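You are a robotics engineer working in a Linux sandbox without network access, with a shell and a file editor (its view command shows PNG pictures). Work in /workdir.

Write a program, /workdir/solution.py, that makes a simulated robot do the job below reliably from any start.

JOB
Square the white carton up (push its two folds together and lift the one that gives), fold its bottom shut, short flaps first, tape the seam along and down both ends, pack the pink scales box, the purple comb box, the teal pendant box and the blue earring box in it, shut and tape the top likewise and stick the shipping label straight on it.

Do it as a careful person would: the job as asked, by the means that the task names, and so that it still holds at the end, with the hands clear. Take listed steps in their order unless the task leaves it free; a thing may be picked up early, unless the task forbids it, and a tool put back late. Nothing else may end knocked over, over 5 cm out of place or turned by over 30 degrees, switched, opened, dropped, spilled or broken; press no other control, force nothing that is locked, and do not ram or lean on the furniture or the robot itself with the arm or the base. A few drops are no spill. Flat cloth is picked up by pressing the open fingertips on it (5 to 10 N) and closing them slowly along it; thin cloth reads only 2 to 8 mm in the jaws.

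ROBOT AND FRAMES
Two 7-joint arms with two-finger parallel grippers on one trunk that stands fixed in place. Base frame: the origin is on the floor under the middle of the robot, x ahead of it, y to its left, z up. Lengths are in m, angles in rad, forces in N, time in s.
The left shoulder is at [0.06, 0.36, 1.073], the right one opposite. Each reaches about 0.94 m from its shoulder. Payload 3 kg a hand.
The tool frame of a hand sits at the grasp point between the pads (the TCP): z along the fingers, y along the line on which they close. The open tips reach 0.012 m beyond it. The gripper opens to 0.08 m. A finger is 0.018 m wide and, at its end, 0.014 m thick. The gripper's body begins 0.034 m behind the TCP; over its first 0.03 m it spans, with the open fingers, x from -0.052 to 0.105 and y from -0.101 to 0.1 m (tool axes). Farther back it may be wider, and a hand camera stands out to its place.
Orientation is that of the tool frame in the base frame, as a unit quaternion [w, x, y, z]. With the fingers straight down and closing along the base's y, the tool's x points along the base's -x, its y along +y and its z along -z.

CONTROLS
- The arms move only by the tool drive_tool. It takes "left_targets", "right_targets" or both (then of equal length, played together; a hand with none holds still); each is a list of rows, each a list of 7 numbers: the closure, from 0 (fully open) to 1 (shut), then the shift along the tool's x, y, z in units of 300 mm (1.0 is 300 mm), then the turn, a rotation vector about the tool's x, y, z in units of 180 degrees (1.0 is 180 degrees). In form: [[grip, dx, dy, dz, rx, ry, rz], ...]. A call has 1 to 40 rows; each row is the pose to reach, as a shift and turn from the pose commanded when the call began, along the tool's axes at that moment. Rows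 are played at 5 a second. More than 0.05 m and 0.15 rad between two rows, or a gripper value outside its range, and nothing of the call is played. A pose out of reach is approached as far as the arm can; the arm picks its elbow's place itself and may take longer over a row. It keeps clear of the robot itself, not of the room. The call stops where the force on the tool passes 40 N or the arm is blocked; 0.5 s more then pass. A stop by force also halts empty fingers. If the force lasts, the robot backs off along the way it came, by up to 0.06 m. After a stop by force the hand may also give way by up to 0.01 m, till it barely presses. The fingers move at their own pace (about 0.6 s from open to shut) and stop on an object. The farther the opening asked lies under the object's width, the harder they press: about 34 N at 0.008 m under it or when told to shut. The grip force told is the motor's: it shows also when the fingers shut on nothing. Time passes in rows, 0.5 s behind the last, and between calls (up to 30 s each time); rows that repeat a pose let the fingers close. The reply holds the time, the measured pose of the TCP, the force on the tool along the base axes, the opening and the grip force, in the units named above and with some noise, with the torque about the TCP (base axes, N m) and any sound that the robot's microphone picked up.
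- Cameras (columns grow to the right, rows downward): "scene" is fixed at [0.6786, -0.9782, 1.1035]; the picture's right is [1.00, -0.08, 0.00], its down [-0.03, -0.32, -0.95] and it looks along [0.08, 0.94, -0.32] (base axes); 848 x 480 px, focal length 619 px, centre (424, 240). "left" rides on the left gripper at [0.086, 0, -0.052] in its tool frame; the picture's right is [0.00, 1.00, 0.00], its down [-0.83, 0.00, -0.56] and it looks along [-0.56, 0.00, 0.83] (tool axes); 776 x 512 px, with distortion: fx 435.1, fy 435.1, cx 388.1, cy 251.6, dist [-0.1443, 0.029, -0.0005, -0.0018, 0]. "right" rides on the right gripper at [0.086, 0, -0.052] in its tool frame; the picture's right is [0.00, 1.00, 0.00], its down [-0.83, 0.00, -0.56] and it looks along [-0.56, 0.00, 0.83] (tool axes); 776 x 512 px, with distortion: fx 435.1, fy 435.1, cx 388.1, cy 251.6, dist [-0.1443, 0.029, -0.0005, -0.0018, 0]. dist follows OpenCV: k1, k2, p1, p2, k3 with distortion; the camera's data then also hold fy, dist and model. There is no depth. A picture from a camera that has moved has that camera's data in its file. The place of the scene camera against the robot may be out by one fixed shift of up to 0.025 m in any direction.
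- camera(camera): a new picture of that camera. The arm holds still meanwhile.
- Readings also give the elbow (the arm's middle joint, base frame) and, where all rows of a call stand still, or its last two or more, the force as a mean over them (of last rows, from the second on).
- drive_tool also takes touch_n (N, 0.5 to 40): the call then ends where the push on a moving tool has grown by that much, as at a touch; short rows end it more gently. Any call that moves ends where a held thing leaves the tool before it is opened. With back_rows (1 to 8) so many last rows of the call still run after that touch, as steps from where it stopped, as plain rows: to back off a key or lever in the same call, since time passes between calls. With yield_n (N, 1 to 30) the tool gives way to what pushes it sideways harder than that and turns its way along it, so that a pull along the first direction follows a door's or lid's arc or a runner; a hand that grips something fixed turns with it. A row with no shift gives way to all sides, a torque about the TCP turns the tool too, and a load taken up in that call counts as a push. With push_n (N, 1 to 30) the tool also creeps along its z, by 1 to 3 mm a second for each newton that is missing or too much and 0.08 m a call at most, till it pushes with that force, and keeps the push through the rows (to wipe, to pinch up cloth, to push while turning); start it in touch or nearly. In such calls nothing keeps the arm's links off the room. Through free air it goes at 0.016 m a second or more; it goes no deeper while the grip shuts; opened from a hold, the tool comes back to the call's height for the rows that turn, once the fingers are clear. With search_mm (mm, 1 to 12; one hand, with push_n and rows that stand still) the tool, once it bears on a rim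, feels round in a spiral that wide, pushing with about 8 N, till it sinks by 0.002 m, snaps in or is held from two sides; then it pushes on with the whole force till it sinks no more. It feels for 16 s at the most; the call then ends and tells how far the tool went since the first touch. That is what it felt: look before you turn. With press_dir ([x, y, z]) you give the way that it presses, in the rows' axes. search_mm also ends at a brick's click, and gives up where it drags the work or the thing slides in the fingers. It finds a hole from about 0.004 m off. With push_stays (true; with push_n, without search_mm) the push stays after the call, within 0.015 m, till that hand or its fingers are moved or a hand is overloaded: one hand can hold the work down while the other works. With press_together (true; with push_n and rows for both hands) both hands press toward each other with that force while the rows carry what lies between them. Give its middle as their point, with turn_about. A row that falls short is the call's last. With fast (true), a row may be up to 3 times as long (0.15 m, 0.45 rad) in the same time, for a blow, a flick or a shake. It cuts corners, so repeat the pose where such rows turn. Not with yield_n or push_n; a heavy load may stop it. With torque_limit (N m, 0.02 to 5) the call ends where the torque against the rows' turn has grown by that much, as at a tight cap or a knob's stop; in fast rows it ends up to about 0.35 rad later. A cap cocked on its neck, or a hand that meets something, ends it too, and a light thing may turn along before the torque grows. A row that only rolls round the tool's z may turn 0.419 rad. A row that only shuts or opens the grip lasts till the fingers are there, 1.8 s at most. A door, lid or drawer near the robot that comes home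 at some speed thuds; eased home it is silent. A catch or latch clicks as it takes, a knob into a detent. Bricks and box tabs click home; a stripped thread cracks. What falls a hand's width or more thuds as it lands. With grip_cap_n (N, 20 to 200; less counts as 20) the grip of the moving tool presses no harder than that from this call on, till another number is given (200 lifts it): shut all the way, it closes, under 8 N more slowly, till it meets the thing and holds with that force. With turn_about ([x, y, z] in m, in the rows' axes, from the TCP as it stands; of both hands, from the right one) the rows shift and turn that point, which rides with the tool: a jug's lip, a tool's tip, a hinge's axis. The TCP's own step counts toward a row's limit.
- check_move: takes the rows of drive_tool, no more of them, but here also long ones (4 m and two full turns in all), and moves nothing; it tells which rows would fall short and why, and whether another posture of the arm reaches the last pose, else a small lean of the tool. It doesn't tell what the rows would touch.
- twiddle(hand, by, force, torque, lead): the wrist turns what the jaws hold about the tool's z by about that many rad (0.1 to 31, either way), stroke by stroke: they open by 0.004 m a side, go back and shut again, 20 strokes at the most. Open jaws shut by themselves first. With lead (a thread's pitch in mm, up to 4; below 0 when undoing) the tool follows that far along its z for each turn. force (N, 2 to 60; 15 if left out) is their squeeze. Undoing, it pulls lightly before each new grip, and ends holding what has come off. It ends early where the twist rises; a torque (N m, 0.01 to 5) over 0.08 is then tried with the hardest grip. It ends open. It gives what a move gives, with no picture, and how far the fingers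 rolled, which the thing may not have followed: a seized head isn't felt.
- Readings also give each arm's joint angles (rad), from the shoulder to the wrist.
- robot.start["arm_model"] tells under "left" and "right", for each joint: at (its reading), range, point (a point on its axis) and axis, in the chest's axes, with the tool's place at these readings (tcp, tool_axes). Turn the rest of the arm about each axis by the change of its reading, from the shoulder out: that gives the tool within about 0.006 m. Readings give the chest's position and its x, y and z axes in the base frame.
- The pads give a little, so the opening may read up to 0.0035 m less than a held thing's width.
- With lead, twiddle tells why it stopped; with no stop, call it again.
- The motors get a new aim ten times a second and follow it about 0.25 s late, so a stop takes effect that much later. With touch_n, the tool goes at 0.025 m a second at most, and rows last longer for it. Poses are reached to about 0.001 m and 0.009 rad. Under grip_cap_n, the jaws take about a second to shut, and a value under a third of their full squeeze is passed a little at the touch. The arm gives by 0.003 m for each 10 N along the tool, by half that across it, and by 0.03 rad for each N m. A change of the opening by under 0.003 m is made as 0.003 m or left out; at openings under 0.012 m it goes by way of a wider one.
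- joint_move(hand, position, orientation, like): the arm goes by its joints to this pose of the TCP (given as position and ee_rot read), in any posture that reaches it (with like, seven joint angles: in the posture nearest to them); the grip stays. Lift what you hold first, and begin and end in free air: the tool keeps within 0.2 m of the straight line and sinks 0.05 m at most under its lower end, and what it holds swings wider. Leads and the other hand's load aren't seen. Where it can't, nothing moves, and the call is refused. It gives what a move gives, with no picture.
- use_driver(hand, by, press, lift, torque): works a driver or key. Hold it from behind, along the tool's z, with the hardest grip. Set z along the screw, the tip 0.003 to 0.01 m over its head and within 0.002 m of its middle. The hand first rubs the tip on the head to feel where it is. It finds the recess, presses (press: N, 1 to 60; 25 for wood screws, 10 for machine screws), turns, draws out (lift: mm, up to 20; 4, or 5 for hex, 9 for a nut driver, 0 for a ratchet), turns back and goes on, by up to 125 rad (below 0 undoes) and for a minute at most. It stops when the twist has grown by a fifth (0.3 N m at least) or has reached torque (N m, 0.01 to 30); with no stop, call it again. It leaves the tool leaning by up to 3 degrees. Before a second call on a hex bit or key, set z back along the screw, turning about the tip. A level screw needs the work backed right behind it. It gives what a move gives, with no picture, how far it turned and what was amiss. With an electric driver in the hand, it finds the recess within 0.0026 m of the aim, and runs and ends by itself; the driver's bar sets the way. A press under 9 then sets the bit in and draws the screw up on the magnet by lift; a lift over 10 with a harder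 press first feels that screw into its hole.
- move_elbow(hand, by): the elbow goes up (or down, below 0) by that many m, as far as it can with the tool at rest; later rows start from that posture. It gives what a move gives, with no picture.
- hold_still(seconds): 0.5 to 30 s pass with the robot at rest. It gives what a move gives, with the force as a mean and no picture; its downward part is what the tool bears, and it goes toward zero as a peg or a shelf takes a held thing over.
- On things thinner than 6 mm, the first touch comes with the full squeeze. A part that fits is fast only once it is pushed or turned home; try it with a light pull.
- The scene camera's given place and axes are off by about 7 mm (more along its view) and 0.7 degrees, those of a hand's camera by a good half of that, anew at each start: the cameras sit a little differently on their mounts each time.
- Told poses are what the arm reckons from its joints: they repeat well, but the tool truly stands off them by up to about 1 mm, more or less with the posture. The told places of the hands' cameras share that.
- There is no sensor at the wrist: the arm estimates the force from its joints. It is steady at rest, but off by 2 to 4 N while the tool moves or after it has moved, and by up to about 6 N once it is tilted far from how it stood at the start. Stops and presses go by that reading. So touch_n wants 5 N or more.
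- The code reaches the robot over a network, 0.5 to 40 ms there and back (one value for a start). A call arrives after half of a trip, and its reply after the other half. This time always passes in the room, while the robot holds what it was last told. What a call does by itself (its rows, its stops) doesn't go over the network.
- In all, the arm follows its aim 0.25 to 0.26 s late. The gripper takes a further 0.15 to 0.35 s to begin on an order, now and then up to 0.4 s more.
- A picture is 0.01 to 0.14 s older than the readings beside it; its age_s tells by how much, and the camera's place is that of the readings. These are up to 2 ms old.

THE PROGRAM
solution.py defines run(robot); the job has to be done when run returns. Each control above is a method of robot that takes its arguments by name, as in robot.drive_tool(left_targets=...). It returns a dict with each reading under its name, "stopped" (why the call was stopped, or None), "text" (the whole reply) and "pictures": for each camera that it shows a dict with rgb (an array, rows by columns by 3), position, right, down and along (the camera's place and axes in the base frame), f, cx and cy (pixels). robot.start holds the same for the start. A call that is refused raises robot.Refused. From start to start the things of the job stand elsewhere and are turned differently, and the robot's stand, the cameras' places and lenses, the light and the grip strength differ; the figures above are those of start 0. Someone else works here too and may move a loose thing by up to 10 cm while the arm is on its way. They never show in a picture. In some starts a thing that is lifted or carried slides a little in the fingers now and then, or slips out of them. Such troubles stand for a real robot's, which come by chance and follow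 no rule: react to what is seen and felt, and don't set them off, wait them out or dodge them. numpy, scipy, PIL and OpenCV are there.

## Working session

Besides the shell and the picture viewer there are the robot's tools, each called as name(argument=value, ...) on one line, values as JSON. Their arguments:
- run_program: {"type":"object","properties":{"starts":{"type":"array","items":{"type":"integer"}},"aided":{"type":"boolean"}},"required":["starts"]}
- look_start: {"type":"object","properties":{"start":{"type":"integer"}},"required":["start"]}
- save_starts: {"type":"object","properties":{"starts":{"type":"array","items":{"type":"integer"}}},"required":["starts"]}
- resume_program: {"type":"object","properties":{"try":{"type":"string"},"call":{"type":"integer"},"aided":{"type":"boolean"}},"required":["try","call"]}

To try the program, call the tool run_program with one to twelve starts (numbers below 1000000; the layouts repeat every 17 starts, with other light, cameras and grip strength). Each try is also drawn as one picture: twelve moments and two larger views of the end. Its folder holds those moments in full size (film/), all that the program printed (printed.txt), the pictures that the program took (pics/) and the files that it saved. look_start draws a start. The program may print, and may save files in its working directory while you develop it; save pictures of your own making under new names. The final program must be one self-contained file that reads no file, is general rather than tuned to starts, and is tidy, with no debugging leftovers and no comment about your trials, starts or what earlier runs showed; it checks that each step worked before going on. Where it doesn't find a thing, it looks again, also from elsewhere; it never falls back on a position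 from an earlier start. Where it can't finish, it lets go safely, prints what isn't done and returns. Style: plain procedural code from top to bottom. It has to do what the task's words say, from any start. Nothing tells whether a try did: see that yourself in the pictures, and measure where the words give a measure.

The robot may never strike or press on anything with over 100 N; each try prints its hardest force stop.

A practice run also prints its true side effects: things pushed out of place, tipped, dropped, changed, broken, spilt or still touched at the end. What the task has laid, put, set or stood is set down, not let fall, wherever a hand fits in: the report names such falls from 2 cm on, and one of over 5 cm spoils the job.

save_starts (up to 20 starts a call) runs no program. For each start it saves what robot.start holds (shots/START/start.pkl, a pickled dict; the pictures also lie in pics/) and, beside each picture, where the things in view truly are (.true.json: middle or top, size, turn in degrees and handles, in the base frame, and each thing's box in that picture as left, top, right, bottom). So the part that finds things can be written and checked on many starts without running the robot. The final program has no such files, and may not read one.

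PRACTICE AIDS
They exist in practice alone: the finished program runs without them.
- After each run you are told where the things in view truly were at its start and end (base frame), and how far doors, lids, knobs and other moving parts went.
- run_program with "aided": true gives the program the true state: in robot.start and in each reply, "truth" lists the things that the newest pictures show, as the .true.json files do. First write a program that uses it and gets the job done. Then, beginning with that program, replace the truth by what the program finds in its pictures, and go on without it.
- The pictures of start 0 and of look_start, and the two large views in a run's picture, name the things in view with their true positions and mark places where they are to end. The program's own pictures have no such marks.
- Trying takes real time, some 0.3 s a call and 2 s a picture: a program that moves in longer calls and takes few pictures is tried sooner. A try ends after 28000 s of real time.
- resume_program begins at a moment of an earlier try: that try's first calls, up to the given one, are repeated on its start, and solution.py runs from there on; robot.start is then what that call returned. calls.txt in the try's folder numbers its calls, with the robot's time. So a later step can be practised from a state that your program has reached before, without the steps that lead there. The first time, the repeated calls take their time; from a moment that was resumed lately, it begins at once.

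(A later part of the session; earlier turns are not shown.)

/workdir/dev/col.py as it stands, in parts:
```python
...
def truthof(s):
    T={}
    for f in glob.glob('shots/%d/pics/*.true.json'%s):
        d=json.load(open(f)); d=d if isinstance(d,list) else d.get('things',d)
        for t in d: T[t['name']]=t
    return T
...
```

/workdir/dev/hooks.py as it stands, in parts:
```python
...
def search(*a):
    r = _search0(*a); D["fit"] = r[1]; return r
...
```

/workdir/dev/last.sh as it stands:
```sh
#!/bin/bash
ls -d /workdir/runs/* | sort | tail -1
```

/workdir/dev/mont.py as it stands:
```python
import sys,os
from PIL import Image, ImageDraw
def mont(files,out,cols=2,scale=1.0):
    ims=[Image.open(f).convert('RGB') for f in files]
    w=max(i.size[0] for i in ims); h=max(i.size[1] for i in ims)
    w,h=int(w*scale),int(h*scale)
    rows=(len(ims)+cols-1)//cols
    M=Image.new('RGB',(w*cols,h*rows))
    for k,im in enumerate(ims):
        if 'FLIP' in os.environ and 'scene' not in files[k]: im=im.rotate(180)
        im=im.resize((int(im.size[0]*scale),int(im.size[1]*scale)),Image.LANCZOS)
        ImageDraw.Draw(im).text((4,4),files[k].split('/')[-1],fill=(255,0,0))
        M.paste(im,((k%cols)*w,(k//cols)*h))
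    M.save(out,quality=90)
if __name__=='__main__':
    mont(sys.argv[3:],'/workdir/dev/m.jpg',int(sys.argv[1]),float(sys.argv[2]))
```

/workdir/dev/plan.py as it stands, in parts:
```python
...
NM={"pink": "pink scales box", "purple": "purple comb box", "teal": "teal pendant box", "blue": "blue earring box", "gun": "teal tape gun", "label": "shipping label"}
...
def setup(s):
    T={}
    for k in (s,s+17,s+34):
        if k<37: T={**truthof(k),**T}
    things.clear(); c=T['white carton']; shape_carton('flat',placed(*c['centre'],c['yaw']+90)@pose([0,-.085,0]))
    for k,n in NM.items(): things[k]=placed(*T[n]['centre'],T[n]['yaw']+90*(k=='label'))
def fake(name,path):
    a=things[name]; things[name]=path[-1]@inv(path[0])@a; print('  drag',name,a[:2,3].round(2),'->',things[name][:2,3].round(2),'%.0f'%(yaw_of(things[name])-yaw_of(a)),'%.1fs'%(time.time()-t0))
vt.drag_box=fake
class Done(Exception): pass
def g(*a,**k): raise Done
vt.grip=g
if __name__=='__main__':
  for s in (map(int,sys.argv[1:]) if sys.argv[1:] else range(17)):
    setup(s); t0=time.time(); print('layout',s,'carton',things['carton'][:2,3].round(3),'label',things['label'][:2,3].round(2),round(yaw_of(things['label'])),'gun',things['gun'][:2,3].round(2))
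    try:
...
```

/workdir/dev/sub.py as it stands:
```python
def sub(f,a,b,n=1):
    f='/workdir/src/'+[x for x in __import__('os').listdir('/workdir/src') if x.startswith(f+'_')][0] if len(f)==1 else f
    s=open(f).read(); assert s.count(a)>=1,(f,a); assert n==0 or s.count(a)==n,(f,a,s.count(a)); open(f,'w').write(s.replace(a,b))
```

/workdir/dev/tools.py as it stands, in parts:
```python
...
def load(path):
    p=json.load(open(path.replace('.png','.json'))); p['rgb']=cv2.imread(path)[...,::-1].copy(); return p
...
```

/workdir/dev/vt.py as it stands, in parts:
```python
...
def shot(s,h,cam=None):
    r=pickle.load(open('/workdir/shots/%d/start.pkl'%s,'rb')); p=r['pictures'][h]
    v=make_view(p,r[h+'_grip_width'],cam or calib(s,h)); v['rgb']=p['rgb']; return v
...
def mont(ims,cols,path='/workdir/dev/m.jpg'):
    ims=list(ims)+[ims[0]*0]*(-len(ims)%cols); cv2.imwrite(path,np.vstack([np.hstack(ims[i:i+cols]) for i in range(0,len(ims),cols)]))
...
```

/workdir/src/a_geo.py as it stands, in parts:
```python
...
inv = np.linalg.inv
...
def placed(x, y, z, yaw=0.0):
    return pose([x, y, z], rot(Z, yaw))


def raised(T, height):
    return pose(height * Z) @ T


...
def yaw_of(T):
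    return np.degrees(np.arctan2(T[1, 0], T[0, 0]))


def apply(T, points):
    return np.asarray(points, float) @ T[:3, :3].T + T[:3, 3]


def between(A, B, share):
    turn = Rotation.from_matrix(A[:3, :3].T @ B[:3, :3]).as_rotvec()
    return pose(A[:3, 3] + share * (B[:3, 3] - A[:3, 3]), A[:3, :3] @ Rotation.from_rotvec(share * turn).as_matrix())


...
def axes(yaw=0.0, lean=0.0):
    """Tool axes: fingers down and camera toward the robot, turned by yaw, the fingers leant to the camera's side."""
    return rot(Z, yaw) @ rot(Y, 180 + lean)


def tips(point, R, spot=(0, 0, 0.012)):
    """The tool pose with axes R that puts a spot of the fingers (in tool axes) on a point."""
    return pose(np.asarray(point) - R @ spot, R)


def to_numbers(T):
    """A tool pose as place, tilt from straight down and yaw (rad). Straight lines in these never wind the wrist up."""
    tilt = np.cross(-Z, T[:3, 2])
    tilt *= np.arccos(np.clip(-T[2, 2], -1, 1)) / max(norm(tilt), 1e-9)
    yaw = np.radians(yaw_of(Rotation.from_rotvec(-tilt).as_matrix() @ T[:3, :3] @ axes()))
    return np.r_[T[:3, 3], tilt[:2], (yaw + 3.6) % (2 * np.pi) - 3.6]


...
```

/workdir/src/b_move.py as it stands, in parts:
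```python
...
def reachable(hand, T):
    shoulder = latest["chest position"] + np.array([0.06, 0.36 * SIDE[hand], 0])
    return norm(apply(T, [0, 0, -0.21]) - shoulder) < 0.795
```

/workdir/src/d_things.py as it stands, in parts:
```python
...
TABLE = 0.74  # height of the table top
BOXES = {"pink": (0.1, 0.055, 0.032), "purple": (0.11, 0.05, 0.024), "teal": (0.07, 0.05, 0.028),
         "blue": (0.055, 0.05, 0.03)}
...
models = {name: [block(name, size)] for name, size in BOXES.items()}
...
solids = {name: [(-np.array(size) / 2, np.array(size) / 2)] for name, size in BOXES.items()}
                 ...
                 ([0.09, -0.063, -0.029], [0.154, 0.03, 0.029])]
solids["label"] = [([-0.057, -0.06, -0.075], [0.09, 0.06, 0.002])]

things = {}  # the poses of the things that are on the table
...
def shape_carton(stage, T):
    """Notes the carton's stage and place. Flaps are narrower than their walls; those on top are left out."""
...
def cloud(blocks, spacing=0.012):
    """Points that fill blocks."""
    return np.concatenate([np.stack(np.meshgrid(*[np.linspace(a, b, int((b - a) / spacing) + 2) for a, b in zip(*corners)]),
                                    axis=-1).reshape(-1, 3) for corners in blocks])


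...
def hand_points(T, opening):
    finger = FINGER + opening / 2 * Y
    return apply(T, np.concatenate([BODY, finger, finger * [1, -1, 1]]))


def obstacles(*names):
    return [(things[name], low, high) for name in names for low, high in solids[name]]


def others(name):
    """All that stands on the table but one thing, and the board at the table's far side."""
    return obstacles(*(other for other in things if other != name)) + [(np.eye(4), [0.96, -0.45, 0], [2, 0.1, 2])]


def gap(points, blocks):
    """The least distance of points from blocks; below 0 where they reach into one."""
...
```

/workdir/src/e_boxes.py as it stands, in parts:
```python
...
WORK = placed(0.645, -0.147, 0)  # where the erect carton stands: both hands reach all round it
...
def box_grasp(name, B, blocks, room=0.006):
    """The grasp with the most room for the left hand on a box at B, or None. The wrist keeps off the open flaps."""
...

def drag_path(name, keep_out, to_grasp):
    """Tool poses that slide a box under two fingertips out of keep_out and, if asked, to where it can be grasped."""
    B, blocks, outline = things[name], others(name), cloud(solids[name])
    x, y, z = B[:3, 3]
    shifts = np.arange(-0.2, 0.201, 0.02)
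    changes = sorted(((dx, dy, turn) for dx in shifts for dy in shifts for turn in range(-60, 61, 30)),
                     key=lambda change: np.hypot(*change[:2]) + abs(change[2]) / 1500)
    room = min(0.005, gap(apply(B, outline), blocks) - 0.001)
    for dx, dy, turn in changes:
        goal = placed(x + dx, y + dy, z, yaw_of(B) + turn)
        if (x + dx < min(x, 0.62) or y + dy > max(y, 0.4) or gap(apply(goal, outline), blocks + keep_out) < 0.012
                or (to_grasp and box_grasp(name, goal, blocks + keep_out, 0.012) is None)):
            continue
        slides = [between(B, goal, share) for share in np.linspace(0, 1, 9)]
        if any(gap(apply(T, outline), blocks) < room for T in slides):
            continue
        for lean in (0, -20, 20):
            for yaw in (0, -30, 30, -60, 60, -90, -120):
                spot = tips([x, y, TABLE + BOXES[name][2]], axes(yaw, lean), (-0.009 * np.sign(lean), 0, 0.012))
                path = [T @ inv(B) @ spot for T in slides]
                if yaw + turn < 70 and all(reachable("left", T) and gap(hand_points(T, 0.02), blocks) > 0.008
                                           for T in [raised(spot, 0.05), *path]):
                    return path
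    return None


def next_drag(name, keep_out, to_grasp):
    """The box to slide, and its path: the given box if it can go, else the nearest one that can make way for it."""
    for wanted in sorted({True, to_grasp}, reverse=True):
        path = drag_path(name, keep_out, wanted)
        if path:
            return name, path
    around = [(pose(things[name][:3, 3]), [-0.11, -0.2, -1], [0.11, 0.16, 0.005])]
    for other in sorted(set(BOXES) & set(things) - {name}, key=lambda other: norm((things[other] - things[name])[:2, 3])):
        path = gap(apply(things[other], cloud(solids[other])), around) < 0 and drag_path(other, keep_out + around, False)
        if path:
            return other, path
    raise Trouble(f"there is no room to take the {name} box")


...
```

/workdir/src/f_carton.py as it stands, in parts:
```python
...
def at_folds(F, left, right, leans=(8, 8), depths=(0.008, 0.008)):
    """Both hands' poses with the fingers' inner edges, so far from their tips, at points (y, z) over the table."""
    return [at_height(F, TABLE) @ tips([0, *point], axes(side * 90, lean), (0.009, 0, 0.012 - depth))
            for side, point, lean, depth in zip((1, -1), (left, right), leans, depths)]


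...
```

```bash
cd /workdir && cat dev/col.py | head -30; cat dev/show.sh; python3 - <<'E'
import sys; sys.path.insert(0,'dev')
from col import truthof
for s in range(37):
    print(s, sorted(k for k in truthof(s) if 'carton ' not in k and "carton's" not in k))
E
```

```text
import sys; sys.path.insert(0,'dev')
from tools import *
import glob
from collections import defaultdict
D=defaultdict(list)
def truthof(s):
    T={}
    for f in glob.glob('shots/%d/pics/*.true.json'%s):
        d=json.load(open(f)); d=d if isinstance(d,list) else d.get('things',d)
        for t in d: T[t['name']]=t
    return T
if __name__=='__main__':
  for s in range(37):
    T=truthof(s)
    if s>=17: print(s, T['white carton']['centre'], T['white carton']['yaw'], [k for k in T if 'gun' in k], T.get('pink scales box',{}).get('centre'), pickle.load(open('shots/%d/start.pkl'%s,'rb'))['chest position'])
    for cam in ('left','right'):
        p=load('shots/%d/pics/000_%s.png'%(s,cam)); L=np.log(cv2.GaussianBlur(p['rgb'].astype(np.float32),(0,0),1.2)+4)
        F=np.dstack([L[...,0]-L[...,1],L[...,2]-L[...,1],L[...,1]])
        fin=np.median(np.r_[F[470:490,100:130].reshape(-1,3),F[470:490,650:680].reshape(-1,3)],0)
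        D['finger'].append(fin)
        def add(n,P):
            uv=proj(p,P); ok=np.isfinite(uv).all(1); uv=uv[ok]; ok=(uv[:,0]>5)&(uv[:,0]<770)&(uv[:,1]>5)&(uv[:,1]<360)
            if ok.mean()>0.7 if len(ok) else False:
                u=uv[ok].round().astype(int); v=np.median(F[u[:,1],u[:,0]],0); D[n].append(v); D[n+' rel'].append(v-fin)
        g=np.array([(a,b,0) for a in np.linspace(-.4,.4,9) for b in np.linspace(-.4,.4,9)])
        for n in ('pink scales box','purple comb box','teal pendant box','blue earring box','shipping label','white carton'):
            if n in T:
                t=T[n]; add(n,(g*t['size'])@rot([0,0,1],t['yaw']).T+[*t['centre'][:2],t['foot_top_z'][1]+(0.008 if 'carton' in n else 0)])
        add('table',g*[.2,.1,0]+[.72,.47,.74]); add('floor',g*[.2,.4,0]+[.55,0,0])
  for n in sorted(D):
#!/bin/bash
# show.sh cols scale glob : log of last run + montage
cd /workdir; d=$(dev/last.sh); echo $d; cut -c1-${W:-200} $d/log.txt | tail -n ${N:-60}; grep -a -A12 Traceback $d/printed.txt | tail -8
[ -n "$3" ] && python3 dev/mont.py $1 $2 $(for g in ${@:3}; do ls $d/$g*.png; done); true
0 ['blue earring box', 'pink scales box', 'purple comb box', 'shipping label', 'teal pendant box', 'white carton']
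1 ['blue earring box', 'pink scales box', 'purple comb box', 'shipping label', 'teal pendant box', 'white carton']
2 ['blue earring box', 'pink scales box', 'purple comb box', 'shipping label', 'teal pendant box', 'white carton']
3 ['blue earring box', 'pink scales box', 'purple comb box', 'shipping label', 'teal pendant box', 'white carton']
4 ['blue earring box', 'pink scales box', 'purple comb box', 'shipping label', 'teal pendant box', 'white carton']
5 ['blue earring box', 'pink scales box', 'purple comb box', 'shipping label', 'teal pendant box', 'white carton']
6 ['blue earring box', 'label feeder', 'pink scales box', 'purple comb box', 'shipping label', 'teal pendant box', 'white carton']
7 ['blue earring box', 'label feeder', 'pink scales box', 'purple comb box', 'shipping label', 'teal pendant box', 'white carton']
8 ['blue earring box', 'label feeder', 'pink scales box', 'purple comb box', 'shipping label', 'teal pendant box', 'white carton']
9 ['blue earring box', 'pink scales box', 'purple comb box', 'shipping label', 'teal pendant box', 'white carton']
10 ['blue earring box', 'label feeder', 'pink scales box', 'purple comb box', 'shipping label', 'teal pendant box', 'white carton']
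11 ['blue earring box', 'label feeder', 'pink scales box', 'purple comb box', 'shipping label', 'teal pendant box', 'white carton']
12 ['blue earring box', 'pink scales box', 'purple comb box', 'shipping label', 'teal pendant box', 'white carton']
13 ['blue earring box', 'label feeder', 'pink scales box', 'purple comb box', 'shipping label', 'teal pendant box', 'white carton']
14 ['blue earring box', 'label feeder', 'pink scales box', 'purple comb box', 'shipping label', 'teal pendant box', 'white carton']
15 ['blue earring box', 'label feeder', 'pink scales box', 'purple comb box', 'shipping label', 'teal pendant box', 'white carton']
16 ['blue earring box', 'pink scales box', 'purple comb box', 'shipping label', 'teal pendant box', 'white carton']
17 ['blue earring box', 'pink scales box', 'purple comb box', 'shipping label', 'teal pendant box', 'white carton']
18 ['blue earring box', 'pink scales box', 'purple comb box', 'shipping label', 'teal pendant box', 'white carton']
19 ['blue earring box', 'pink scales box', 'purple comb box', 'shipping label', 'teal pendant box', 'white carton']
20 ['blue earring box', 'pink scales box', 'purple comb box', 'shipping label', 'teal pendant box', 'white carton']
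21 ['blue earring box', 'pink scales box', 'purple comb box', 'shipping label', 'teal pendant box', 'white carton']
22 ['blue earring box', 'pink scales box', 'purple comb box', 'shipping label', 'teal pendant box', 'white carton']
23 ['blue earring box', 'pink scales box', 'purple comb box', 'shipping label', 'teal pendant box', 'white carton']
24 ['blue earring box', 'pink scales box', 'purple comb box', 'shipping label', 'teal pendant box', 'white carton']
25 ['blue earring box', 'label feeder', 'pink scales box', 'purple comb box', 'shipping label', 'teal pendant box', 'white carton']
26 ['blue earring box', 'label feeder', 'pink scales box', 'purple comb box', 'shipping label', 'teal pendant box', 'white carton']
27 ['blue earring box', 'pink scales box', 'purple comb box', 'shipping label', 'teal pendant box', 'white carton']
28 ['blue earring box', 'label feeder', 'pink scales box', 'purple comb box', 'shipping label', 'teal pendant box', 'white carton']
29 ['blue earring box', 'label feeder', 'pink scales box', 'purple comb box', 'shipping label', 'teal pendant box', 'white carton']
30 ['blue earring box', 'pink scales box', 'purple comb box', 'shipping label', 'teal pendant box', 'white carton']
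31 ['blue earring box', 'pink scales box', 'purple comb box', 'shipping label', 'teal pendant box', 'white carton']
32 ['blue earring box', 'label feeder', 'pink scales box', 'purple comb box', 'shipping label', 'teal pendant box', 'white carton']
33 ['blue earring box', 'pink scales box', 'purple comb box', 'shipping label', 'teal pendant box', 'white carton']
34 ['blue earring box', 'pink scales box', 'purple comb box', 'shipping label', 'teal pendant box', 'white carton']
35 ['blue earring box', 'pink scales box', 'purple comb box', 'shipping label', 'teal pendant box', 'white carton']
36 ['blue earring box', 'pink scales box', 'purple comb box', 'shipping label', 'teal pendant box', 'white carton']
```

```bash
cd /workdir && python3 - <<'E'
s=open('dev/plan.py').read()
s=s.replace("""    for k,n in NM.items(): things[k]=placed(*T[n]['centre'],T[n]['yaw']+90*(k=='label'))""","""    for k,n in NM.items():
        if n in T: things[k]=placed(*T[n]['centre'],T[n]['yaw']+90*(k=='label'))
    G=pickle.load(open('dev/guns.pkl','rb')) if os.path.exists('dev/guns.pkl') else {}
    if s not in G:
        best=(None,0)
        for k in (s,s+17):
            r=search([shot(k,'right')],models['gun'],np.array([.78,-.52,TABLE+.029]),0.14,np.arange(-27,28,9),0.008)
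            if r[1]>best[1]: best=r
        G[s]=best; pickle.dump(G,open('dev/guns.pkl','wb'))
    things['gun']=G[s][0]""")
open('dev/plan.py','w').write(s)
E
cd dev && timeout 550 python3 plan.py 2>&1 | tail -120
```

```text
layout 0 carton [ 0.716 -0.302] label [0.9  0.11] 28 gun [ 0.86 -0.55]
  drag blue [0.68 0.17] -> [0.68 0.21] 0 2.5s
  TROUBLE there is no room to take the pink box
layout 1 carton [ 0.726 -0.28 ] label [0.9  0.03] 5 gun [ 0.84 -0.62]
  goal [ 0.66 -0.24] worth 0.016
  --
  drag purple [0.76 0.06] -> [0.76 0.08] 0 0.1s
  drag blue [0.9  0.21] -> [0.84 0.21] -0 0.2s
layout 2 carton [ 0.693 -0.281] label [0.82 0.06] 5 gun [ 0.81 -0.52]
  goal [ 0.66 -0.22] worth 0.003
  --
  drag blue [0.69 0.16] -> [0.69 0.18] 0 0.1s
layout 3 carton [ 0.723 -0.151] label [0.89 0.13] -18 gun [ 0.85 -0.45]
  drag pink [0.66 0.13] -> [0.68 0.15] 0 0.1s
  goal [ 0.66  -0.165] worth 0.016
  --
  drag purple [0.78 0.17] -> [0.74 0.17] 30 0.2s
layout 4 carton [ 0.728 -0.151] label [0.88 0.16] -5 gun [ 0.81 -0.49]
  goal [ 0.66  -0.145] worth 0.017
  --
  drag blue [0.86 0.37] -> [0.84 0.37] 0 0.1s
layout 5 carton [ 0.698 -0.159] label [0.88 0.14] -22 gun [ 0.77 -0.51]
  drag pink [0.61 0.12] -> [0.63 0.16] -30 0.1s
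  goal [ 0.66 -0.17] worth 0.017
  --
  drag purple [0.73 0.16] -> [0.73 0.16] -30 0.2s
layout 6 carton [ 0.742 -0.242] label [0.85 0.1 ] 11 gun [ 0.75 -0.55]
  goal [ 0.66 -0.21] worth 0.016
  --
  drag purple [0.72 0.1 ] -> [0.69 0.1 ] 0 0.1s
layout 7 carton [ 0.726 -0.221] label [0.88 0.09] 5 gun [ 0.85 -0.53]
  goal [ 0.66  -0.205] worth 0.016
  --
  drag purple [0.77 0.08] -> [0.69 0.08] 0 0.2s
layout 8 carton [ 0.711 -0.269] label [0.75 0.04] -7 gun [ 0.77 -0.59]
  goal [ 0.66 -0.27] worth -0.005
  --
  drag pink [0.65 0.15] -> [0.65 0.19] 0 0.2s
  TROUBLE there is no room to take the purple box
layout 9 carton [ 0.725 -0.15 ] label [0.83 0.17] 0 gun [ 0.74 -0.48]
  drag pink [0.59 0.12] -> [0.61 0.18] 0 0.1s
  goal [ 0.66 -0.14] worth 0.013
  --
  drag purple [0.72 0.17] -> [0.7  0.15] -30 0.2s
layout 10 carton [ 0.719 -0.286] label [0.83 0.07] 0 gun [ 0.73 -0.57]
  drag pink [0.6  0.05] -> [0.62 0.09] 0 0.5s
  goal [ 0.66  -0.235] worth 0.011
  --
  drag purple [0.71 0.07] -> [0.67 0.07] -30 0.6s
layout 11 carton [ 0.73  -0.306] label [0.88 0.05] -16 gun [ 0.72 -0.62]
  goal [ 0.66  -0.275] worth 0.016
  --
  drag pink [0.61 0.02] -> [0.63 0.06] 0 0.1s
  drag blue [0.72 0.16] -> [0.72 0.22] 0 1.5s
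  TROUBLE there is no room to take the purple box
layout 12 carton [ 0.684 -0.268] label [0.85 0.05] -8 gun [ 0.8  -0.56]
  drag pink [0.61 0.03] -> [0.63 0.11] 0 0.2s
  drag purple [0.71 0.06] -> [0.73 0.12] -60 0.3s
  goal [ 0.66  -0.225] worth 0.016
  --
  drag teal [0.79 0.21] -> [0.79 0.23] 0 0.3s
layout 13 carton [ 0.725 -0.25 ] label [0.83 0.07] 0 gun [ 0.73 -0.58]
  drag pink [0.59 0.01] -> [0.67 0.11] -60 0.9s
  drag pink [0.67 0.11] -> [0.75 0.27] 0 2.9s
  TROUBLE there is no room to take the purple box
layout 14 carton [ 0.725 -0.25 ] label [0.83 0.07] 0 gun [ 0.73 -0.58]
  goal [ 0.66 -0.24] worth 0.011
  --
  drag purple [0.67 0.04] -> [0.67 0.06] 0 0.1s
  drag teal [0.8  0.19] -> [0.82 0.21] 30 0.2s
layout 15 carton [ 0.751 -0.249] label [0.84 0.08] -11 gun [ 0.8  -0.52]
  drag blue [0.7  0.21] -> [0.7  0.25] 0 1.8s
  drag purple [0.68 0.07] -> [0.78 0.19] -30 3.0s
  drag pink [0.6  0.04] -> [0.62 0.12] 0 3.1s
  goal [ 0.66 -0.19] worth 0.012
  --
  drag purple [0.78 0.19] -> [0.78 0.23] 0 3.1s
layout 16 carton [ 0.729 -0.212] label [0.91 0.11] -31 gun [ 0.8  -0.48]
  goal [ 0.66  -0.145] worth 0.016
  --
  drag purple [0.77 0.14] -> [0.77 0.14] -330 0.1s
```

```bash
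cd /workdir && cat > dev/top.py <<'E'
from plan import *
COL={'pink':(180,130,255),'purple':(200,60,150),'teal':(150,160,0),'blue':(255,80,30),'gun':(90,90,0),'label':(0,0,0),'carton':(150,150,150)}
def top(title='',extra=()):
    S=450; im=np.full((int(.55*S),int(1.25*S),3),255,np.uint8)
    px=lambda p: np.int32(np.column_stack([(0.5-p[:,1])*S,(1.02-p[:,0])*S]))
    for n,T in things.items():
        for lo,hi in solids[n]:
            P=apply(T,[[lo[0],lo[1],0],[hi[0],lo[1],0],[hi[0],hi[1],0],[lo[0],hi[1],0]])
            (cv2.fillPoly(im,[px(P)],COL[n]) if n!='carton' else cv2.polylines(im,[px(P)],True,COL[n],2))
    cv2.polylines(im,[px(apply(WORK,[[-.1235,-.0888,0],[.1235,-.0888,0],[.1235,.0888,0],[-.1235,.0888,0]]))],True,(0,0,255),1)
    for x in (.52,.57,.96): cv2.polylines(im,[px(np.array([[x,1],[x,-1]]))],False,(0,200,0),1)
    for P in extra:
        for q in px(P): cv2.circle(im,tuple(map(int,q)),1,(0,0,255),-1)
    cv2.putText(im,str(title),(5,20),0,.6,(0,0,0),2); cv2.rectangle(im,(0,0),(im.shape[1]-1,im.shape[0]-1),(0,0,0))
    return im
if __name__=='__main__':
    ims=[]
    for s in range(17): setup(s); ims.append(top(s))
    mont(ims,3)
E
cd dev && python3 top.py
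```

```text
(no output)
```

View /workdir/dev/m.jpg

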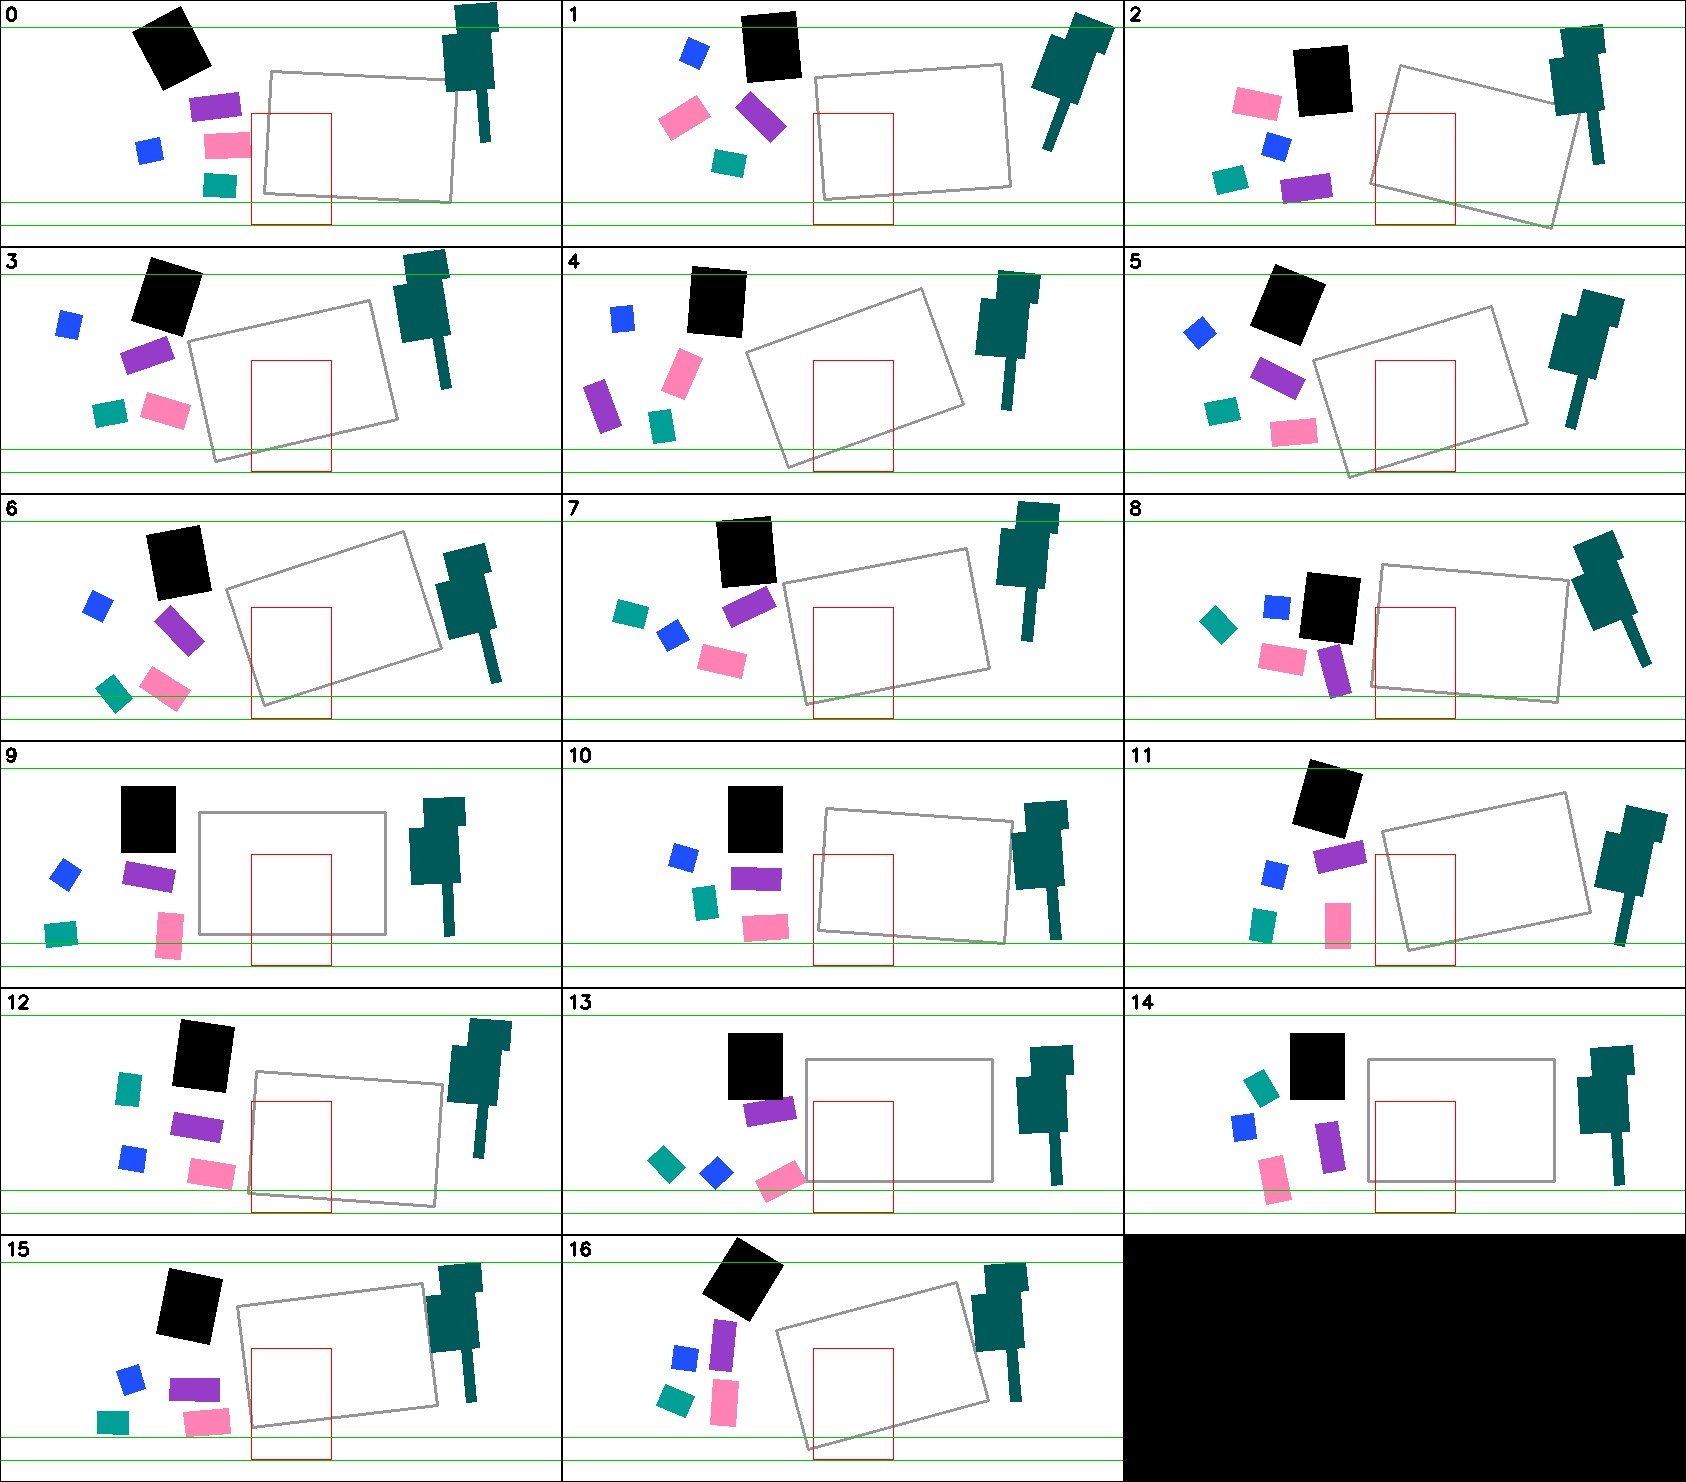

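```bash
cd /workdir && PYTHONPATH=dev python3 - <<'E'
from sub import sub
sub('d','''solids["label"] = [([-0.057, -0.06, -0.075], [0.09, 0.06, 0.002])]''','''solids["label"] = [([-0.03, -0.06, -0.075], [0.09, 0.06, 0.002]), ([-0.057, -0.04, -0.004], [-0.03, 0.04, 0.002])]''')
s=open('src/e_boxes.py').read()
a=s.index('def drag_path'); b=s.index('def next_drag')
s=s[:a]+'''def drag_path(name, keep_out, to_grasp):
    """Tool poses that slide a box under two fingertips out of keep_out and, if asked, to where it can be grasped."""
    B, blocks, outline = things[name], others(name), cloud(solids[name])
    x, y, z = B[:3, 3]
    length, _, height = BOXES[name]

    def is_free(T):
        return -170 < np.degrees(to_numbers(T)[5]) < 70 and reachable("left", T) and gap(hand_points(T, 0.02), blocks) > 0.008

    spots = [tips(apply(B, [end * (length / 2 - 0.022), 0, height / 2]), axes(yaw, lean), (-0.009 * np.sign(lean), 0, 0.012))
             for end in (0, -1, 1) for lean in (0, -20, 20) for yaw in (0, -30, 30, -60, 60, -90, -120)]
    spots = [T for T in spots if is_free(T) and is_free(raised(T, 0.05))]
    shifts = np.arange(-0.2, 0.201, 0.02)
    changes = sorted(((dx, dy, turn) for dx in shifts for dy in shifts for turn in range(-60, 61, 30)),
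                     key=lambda change: np.hypot(*change[:2]) + abs(change[2]) / 1500)
    room = min(0.005, gap(apply(B, outline), blocks) - 0.001)
    for dx, dy, turn in changes:
        goal = placed(x + dx, y + dy, z, yaw_of(B) + turn)
        if x + dx < min(x, 0.62) or y + dy > max(y, 0.4) or gap(apply(goal, outline), blocks + keep_out) < 0.012:
            continue
        slides = [between(B, goal, share) for share in np.linspace(0, 1, 9)]
        if all(gap(apply(T, outline), blocks) > room for T in slides) and (
                not to_grasp or box_grasp(name, goal, blocks + keep_out, 0.012) is not None):
            for spot in spots:
                path = [T @ inv(B) @ spot for T in slides]
                if all(map(is_free, path[::-1])):
                    return path
    return None


'''+s[b:]
open('src/e_boxes.py','w').write(s)
E
grep -h -m3 -o "gun\[[^;]*" runs/*_start0/log.txt | head; grep -h -i "gun" runs/*_start0/*.txt | head -3 | cut -c1-300; ls runs | sed 's/.*_//' | sort | uniq -c; cd dev; timeout 550 python3 plan.py 0 8 11 13 15 2>&1 | tail -120
```

```text
  #1 hand0 [0.72, -0.217, 0.742] yaw -93.0 tilt 0 Bb=0.0 Bt=0.0 Bw=178.0 rb=-0.0 rt=-0.0 rw=2.0 gun [0.855, -0.553, 0.769] 4.0 0
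  #2 hand90 [0.72, -0.217, 0.742] yaw -93.0 tilt 0 Bb=0.0 Bt=0.0 Bw=178.0 rb=-0.0 rt=-0.0 rw=2.0 gun [0.855, -0.553, 0.769] 4.0 0
  #3 hand90c [0.72, -0.217, 0.742] yaw -93.0 tilt 0 Bb=0.0 Bt=0.0 Bw=178.0 rb=-0.0 rt=-0.0 rw=2.0 gun [0.855, -0.553, 0.769] 4.0 0
      8 start0
      1 start8
     42 start9
layout 0 carton [ 0.716 -0.302] label [0.9  0.11] 28 gun [ 0.86 -0.55]
  drag purple [0.78 0.02] -> [0.78 0.22] -60 2.5s
  drag pink [ 0.7  -0.01] -> [0.78 0.13] -60 3.8s
  drag blue [0.68 0.17] -> [0.66 0.23] 0 5.0s
  drag teal [0.61 0.01] -> [0.67 0.15] -60 5.9s
  goal [ 0.66  -0.145] worth 0.016
  --
  drag teal [0.67 0.15] -> [0.67 0.13] 0 6.1s
layout 8 carton [ 0.711 -0.269] label [0.75 0.04] -7 gun [ 0.77 -0.59]
  goal [ 0.66 -0.27] worth -0.005
  --
  drag pink [0.65 0.15] -> [0.65 0.19] 0 0.3s
  TROUBLE there is no room to take the purple box
layout 11 carton [ 0.73  -0.306] label [0.88 0.05] -16 gun [ 0.72 -0.62]
  goal [ 0.66  -0.275] worth 0.016
  --
  drag pink [0.61 0.02] -> [0.63 0.06] 0 0.3s
  drag purple [0.76 0.02] -> [0.74 0.08] -60 0.7s
layout 13 carton [ 0.725 -0.25 ] label [0.83 0.07] 0 gun [ 0.73 -0.58]
  drag pink [0.59 0.01] -> [0.61 0.07] 60 0.4s
  goal [ 0.66 -0.24] worth 0.015
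  --
  drag purple [0.75 0.04] -> [0.65 0.04] -30 1.0s
layout 15 carton [ 0.751 -0.249] label [0.84 0.08] -11 gun [ 0.8  -0.52]
  drag purple [0.68 0.07] -> [0.76 0.11] 0 1.7s
  drag pink [0.6  0.04] -> [0.62 0.12] 0 1.9s
  goal [ 0.66 -0.19] worth 0.012
  --
  drag purple [0.76 0.11] -> [0.7  0.09] -30 2.2s
```

```bash
cd /workdir && PYTHONPATH=dev python3 - <<'E'
from sub import sub
sub('f','''        return (min(gap(points, fixed), 0.015) + 0.1 * min(gap(points, obstacles(*BOXES)), 0.02)
                - 0.01 * abs(F[1, 3] - WORK[1, 3]))''','''        crowding = sum(max(F[1, 3] + 0.3 - things[name][1, 3], 0) for name in BOXES)
        return min(gap(points, fixed), 0.015) - 0.02 * crowding - 0.01 * abs(F[1, 3] - WORK[1, 3])''')
sub('f','placed(0.66, y, F[2, 3])','placed(WORK[0, 3], y, F[2, 3])')
E
cd dev; cat > t.py <<'E'
from top import *
setup(8); shape_carton('open',WORK); del things['pink']
B=things['purple']; blocks=others('purple'); length,_,height=BOXES['purple']; print(B)
for end in (0,-1,1):
  for lean in (0,-20,20):
    print(end,lean,[(yaw,round(gap(hand_points(tips(apply(B, [end * (length / 2 - 0.022), 0, height / 2]), axes(yaw, lean), (-0.009 * np.sign(lean), 0, 0.012)),0.02),blocks),3)) for yaw in (0, -30, 30, -60, 60, -90, -120)])
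E
python3 t.py;  timeout 550 python3 plan.py 2>&1 | tail -120
```

```text
[[ 0.9659 -0.2588  0.      0.625 ]
 [ 0.2588  0.9659  0.      0.032 ]
 [ 0.      0.      1.      0.752 ]
 [ 0.      0.      0.      1.    ]]
0 0 [(0, np.float64(-0.012)), (-30, np.float64(-0.011)), (30, np.float64(-0.011)), (-60, np.float64(-0.004)), (60, np.float64(-0.011)), (-90, np.float64(-0.005)), (-120, np.float64(-0.005))]
0 -20 [(0, np.float64(-0.012)), (-30, np.float64(-0.006)), (30, np.float64(-0.027)), (-60, np.float64(-0.003)), (60, np.float64(-0.023)), (-90, np.float64(-0.007)), (-120, np.float64(-0.013))]
0 20 [(0, np.float64(-0.012)), (-30, np.float64(-0.027)), (30, np.float64(-0.006)), (-60, np.float64(-0.011)), (60, np.float64(-0.013)), (-90, np.float64(-0.012)), (-120, np.float64(-0.011))]
-1 0 [(0, np.float64(-0.02)), (-30, np.float64(-0.019)), (30, np.float64(-0.019)), (-60, np.float64(-0.0)), (60, np.float64(-0.019)), (-90, np.float64(-0.001)), (-120, np.float64(0.009))]
-1 -20 [(0, np.float64(-0.02)), (-30, np.float64(-0.014)), (30, np.float64(-0.035)), (-60, np.float64(0.007)), (60, np.float64(-0.026)), (-90, np.float64(-0.003)), (-120, np.float64(0.003))]
-1 20 [(0, np.float64(-0.02)), (-30, np.float64(-0.035)), (30, np.float64(-0.014)), (-60, np.float64(-0.019)), (60, np.float64(-0.007)), (-90, np.float64(-0.009)), (-120, np.float64(-0.019))]
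1 0 [(0, np.float64(-0.003)), (-30, np.float64(-0.002)), (30, np.float64(-0.002)), (-60, np.float64(-0.005)), (60, np.float64(-0.005)), (-90, np.float64(-0.005)), (-120, np.float64(-0.005))]
1 -20 [(0, np.float64(-0.003)), (-30, np.float64(0.003)), (30, np.float64(-0.018)), (-60, np.float64(-0.003)), (60, np.float64(-0.014)), (-90, np.float64(-0.013)), (-120, np.float64(-0.013))]
1 20 [(0, np.float64(-0.003)), (-30, np.float64(-0.018)), (30, np.float64(-0.004)), (-60, np.float64(-0.013)), (60, np.float64(-0.013)), (-90, np.float64(-0.013)), (-120, np.float64(-0.003))]
layout 0 carton [ 0.716 -0.302] label [0.9  0.11] 28 gun [ 0.86 -0.55]
  drag pink [ 0.7  -0.01] -> [0.66 0.09] 60 0.4s
  goal [ 0.645 -0.29 ] worth 0.014
  --
  drag purple [0.78 0.02] -> [0.76 0.04] -60 0.7s
  drag teal [0.61 0.01] -> [0.63 0.05] 0 0.8s
layout 1 carton [ 0.726 -0.28 ] label [0.9  0.03] 5 gun [ 0.84 -0.62]
  goal [ 0.645 -0.24 ] worth 0.014
  --
  drag purple [0.76 0.06] -> [0.76 0.08] 0 0.2s
  drag blue [0.9  0.21] -> [0.84 0.21] -0 0.3s
layout 2 carton [ 0.693 -0.281] label [0.82 0.06] 5 gun [ 0.81 -0.52]
  drag purple [0.6 0.1] -> [0.62 0.11] 0 0.2s
  goal [ 0.645 -0.205] worth 0.014
  --
  drag blue [0.69 0.16] -> [0.69 0.18] 0 0.3s
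layout 3 carton [ 0.723 -0.151] label [0.89 0.13] -18 gun [ 0.85 -0.45]
  drag pink [0.66 0.13] -> [0.68 0.15] 0 0.2s
  goal [ 0.645 -0.165] worth 0.015
  --
  drag purple [0.78 0.17] -> [0.78 0.23] 0 0.5s
layout 4 carton [ 0.728 -0.151] label [0.88 0.16] -5 gun [ 0.81 -0.49]
  goal [ 0.645 -0.145] worth 0.015
  --
  drag blue [0.86 0.37] -> [0.84 0.37] 0 0.1s
layout 5 carton [ 0.698 -0.159] label [0.88 0.14] -22 gun [ 0.77 -0.51]
  drag pink [0.61 0.12] -> [0.63 0.16] -30 0.2s
  goal [ 0.645 -0.17 ] worth 0.015
  --
layout 6 carton [ 0.742 -0.242] label [0.85 0.1 ] 11 gun [ 0.75 -0.55]
  drag purple [0.72 0.1 ] -> [0.71 0.12] 0 0.2s
  goal [ 0.645 -0.2  ] worth 0.014
  --
layout 7 carton [ 0.726 -0.221] label [0.88 0.09] 5 gun [ 0.85 -0.53]
  goal [ 0.645 -0.215] worth 0.014
  --
  drag purple [0.77 0.08] -> [0.75 0.08] -60 0.3s
layout 8 carton [ 0.711 -0.269] label [0.75 0.04] -7 gun [ 0.77 -0.59]
  goal [ 0.645 -0.275] worth -0.004
  --
  drag pink [0.65 0.15] -> [0.65 0.19] 0 0.2s
  TROUBLE there is no room to take the purple box
layout 9 carton [ 0.725 -0.15 ] label [0.83 0.17] 0 gun [ 0.74 -0.48]
  drag pink [0.59 0.12] -> [0.61 0.18] 0 0.2s
  goal [ 0.645 -0.14 ] worth 0.015
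  --
  drag purple [0.72 0.17] -> [0.7  0.17] -30 0.4s
layout 10 carton [ 0.719 -0.286] label [0.83 0.07] 0 gun [ 0.73 -0.57]
  drag pink [0.6  0.05] -> [0.62 0.09] 0 0.8s
  drag purple [0.71 0.07] -> [0.71 0.09] 0 1.8s
  goal [ 0.645 -0.23 ] worth 0.014
  --
  drag purple [0.71 0.09] -> [0.67 0.07] -30 2.1s
layout 11 carton [ 0.73  -0.306] label [0.88 0.05] -16 gun [ 0.72 -0.62]
  goal [ 0.645 -0.275] worth 0.014
  --
  drag pink [0.61 0.02] -> [0.63 0.06] 0 0.2s
  drag purple [0.76 0.02] -> [0.74 0.08] -60 0.6s
layout 12 carton [ 0.684 -0.268] label [0.85 0.05] -8 gun [ 0.8  -0.56]
  goal [ 0.645 -0.27 ] worth 0.014
  --
  drag pink [0.61 0.03] -> [0.63 0.11] -0 0.2s
  drag purple [0.71 0.06] -> [0.67 0.08] 0 0.4s
layout 13 carton [ 0.725 -0.25 ] label [0.83 0.07] 0 gun [ 0.73 -0.58]
  drag pink [0.59 0.01] -> [0.61 0.07] 60 0.3s
  goal [ 0.645 -0.24 ] worth 0.014
  --
  drag purple [0.75 0.04] -> [0.65 0.04] -30 0.9s
layout 14 carton [ 0.725 -0.25 ] label [0.83 0.07] 0 gun [ 0.73 -0.58]
  goal [ 0.645 -0.24 ] worth 0.014
  --
  drag purple [0.67 0.04] -> [0.67 0.06] 0 0.2s
  drag teal [0.8  0.19] -> [0.82 0.21] 30 0.3s
layout 15 carton [ 0.751 -0.249] label [0.84 0.08] -11 gun [ 0.8  -0.52]
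  drag purple [0.68 0.07] -> [0.76 0.11] 0 1.4s
  drag pink [0.6  0.04] -> [0.62 0.14] 0 1.6s
  goal [ 0.645 -0.19 ] worth 0.015
  --
  drag purple [0.76 0.11] -> [0.7  0.09] -30 1.9s
layout 16 carton [ 0.729 -0.212] label [0.91 0.11] -31 gun [ 0.8  -0.48]
  goal [ 0.645 -0.155] worth 0.015
  --
  drag purple [0.77 0.14] -> [0.77 0.14] -330 0.2s
```

```bash
cd /workdir && ls -d runs/*start8; cat runs/*start8/log.txt | cut -c1-220 | head -40; cd dev; cat > t.py <<'E'
from top import *
setup(8); print(things['gun'], yaw_of(things['gun']))
ims=[]
for x,y,yaw in ((.645,-.275,0),(.645,-.295,0),(.63,-.295,0),(.635,-.29,-8)):
    F=placed(x,y,things['carton'][2,3],yaw); things['carton']=F
    H=[hand_points(T, 0.05) for T in at_folds(F, (0.216, 0.01), (-0.216, 0.01))]
    print([round(gap(h,obstacles(n)),3) for h in H+[apply(F,cloud(solids['carton'],.02))] for n in ('gun','label')])
    ims.append(cv2.resize(top('',[h[h[:,2]<.82] for h in H]),None,fx=1.6,fy=1.6))
mont(ims,2)
E
python3 t.py
```

```text
runs/051_start8
#### STEP 0 find the things at call 0 t0 real 0
1 t2 survey:444 l[550, 300, 1080] F[1, -1, 1] w80 r[550, -500, 1080] F[0, 0, 0] w80
     = C[.718 -.184 .742] y-95.0 t0 ; pink[.653 .148 .756] y-100.0 t0; purple[.625 .032 .752] y15.0 t0; teal[.729 .29 .754] y44.0 t0; blue[.768 .16 .755] y-94.0 t0; gun[.767 -.59 .769] y21.0 t0; label[.75 .044 .815] y-97
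4 t4 survey:444 l[620, 120, 1080] F[0, -1, 0] w80 r[620, -260, 1080] F[-1, 0, -2] w80
     = C[.718 -.184 .742] y-95.0 t0 lw=2
   see carton True 0.96 [ 0.7093 -0.2681] -4.7  0.9s
   see gun True 0.89 [ 0.768  -0.5889] 21.7  1.2s
   see label True 0.78 [0.7515 0.0439] -7.2 err [1 0 0] -0 2.4s
   see pink True 0.93 [0.6558 0.1474] 80.1 err [ 3 -1  0] 0 0.4s
   see purple True 0.73 [0.6265 0.0327] 15.2 err [1 1 0] 0 0.4s
   see teal True 1.00 [0.7302 0.2901] 43.8 err [1 0 0] -0 0.4s
   see blue True 0.86 [0.7718 0.1603] 87.8 err [4 0 0] 2 0.3s
#### STEP 1 square the carton up at call 6 t4 real 16
   pic v001_scene_step1
8 t13 lay_out/grip:168 l[620, 120, 1080] F[0, -1, 0] w50 r[620, -260, 1080] F[-1, 0, -2] w50
9 t16 lay_out/travel:182 l[714, -90, 960] F[-1, -1, 0] w50 left hand out of reach, approached as far as the arm can: row 13 (row 13: the arm would meet the other arm; short by 0.024 m and 0.122 rad)
TROUBLE the arm stopped: a pose is out of reach [('square_up', 742), ('lay_out', 679), ('travel', 182), ('move', 158), ('drive', 144)]
rce: [-0.4, 0.0, -1.2]
right_wrist_torque: [-0.04, -0.06, -0.01]
right_grip_width: 0.0502
right_grip_force: 0.1
right_joint angles: [0.169, 0.056, 0.007, 1.976, 0.0, 1.11, 0.178]
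right_elbow: [0.159, -0.343, 1.384]
left joints allow a turn about the tool's z of: [5.76, 0.0]
chest position: [-0.0001, 0.0001, 1.073]
chest axes: [[1.0, -0.0001, 0.0001], [0.0001, 1.0, -0.0001], [-0.0001, 0.0001, 1.0]]
   pic v002_scene_trouble
   pic v003_left_trouble
   pic v004_right_trouble
[[ 0.9211 -0.3892  0.      0.7723]
 [ 0.3892  0.9211  0.     -0.587 ]
 [ 0.      0.      1.      0.769 ]
 [ 0.      0.      0.      1.    ]] 22.90732251353552
[np.float64(0.382), np.float64(-0.001), np.float64(-0.002), np.float64(0.39), np.float64(0.03), np.float64(0.047)]
[np.float64(0.363), np.float64(0.019), np.float64(-0.013), np.float64(0.41), np.float64(0.012), np.float64(0.067)]
[np.float64(0.369), np.float64(0.021), np.float64(-0.012), np.float64(0.412), np.float64(0.018), np.float64(0.069)]
[np.float64(0.362), np.float64(0.018), np.float64(0.013), np.float64(0.41), np.float64(0.017), np.float64(0.079)]
```

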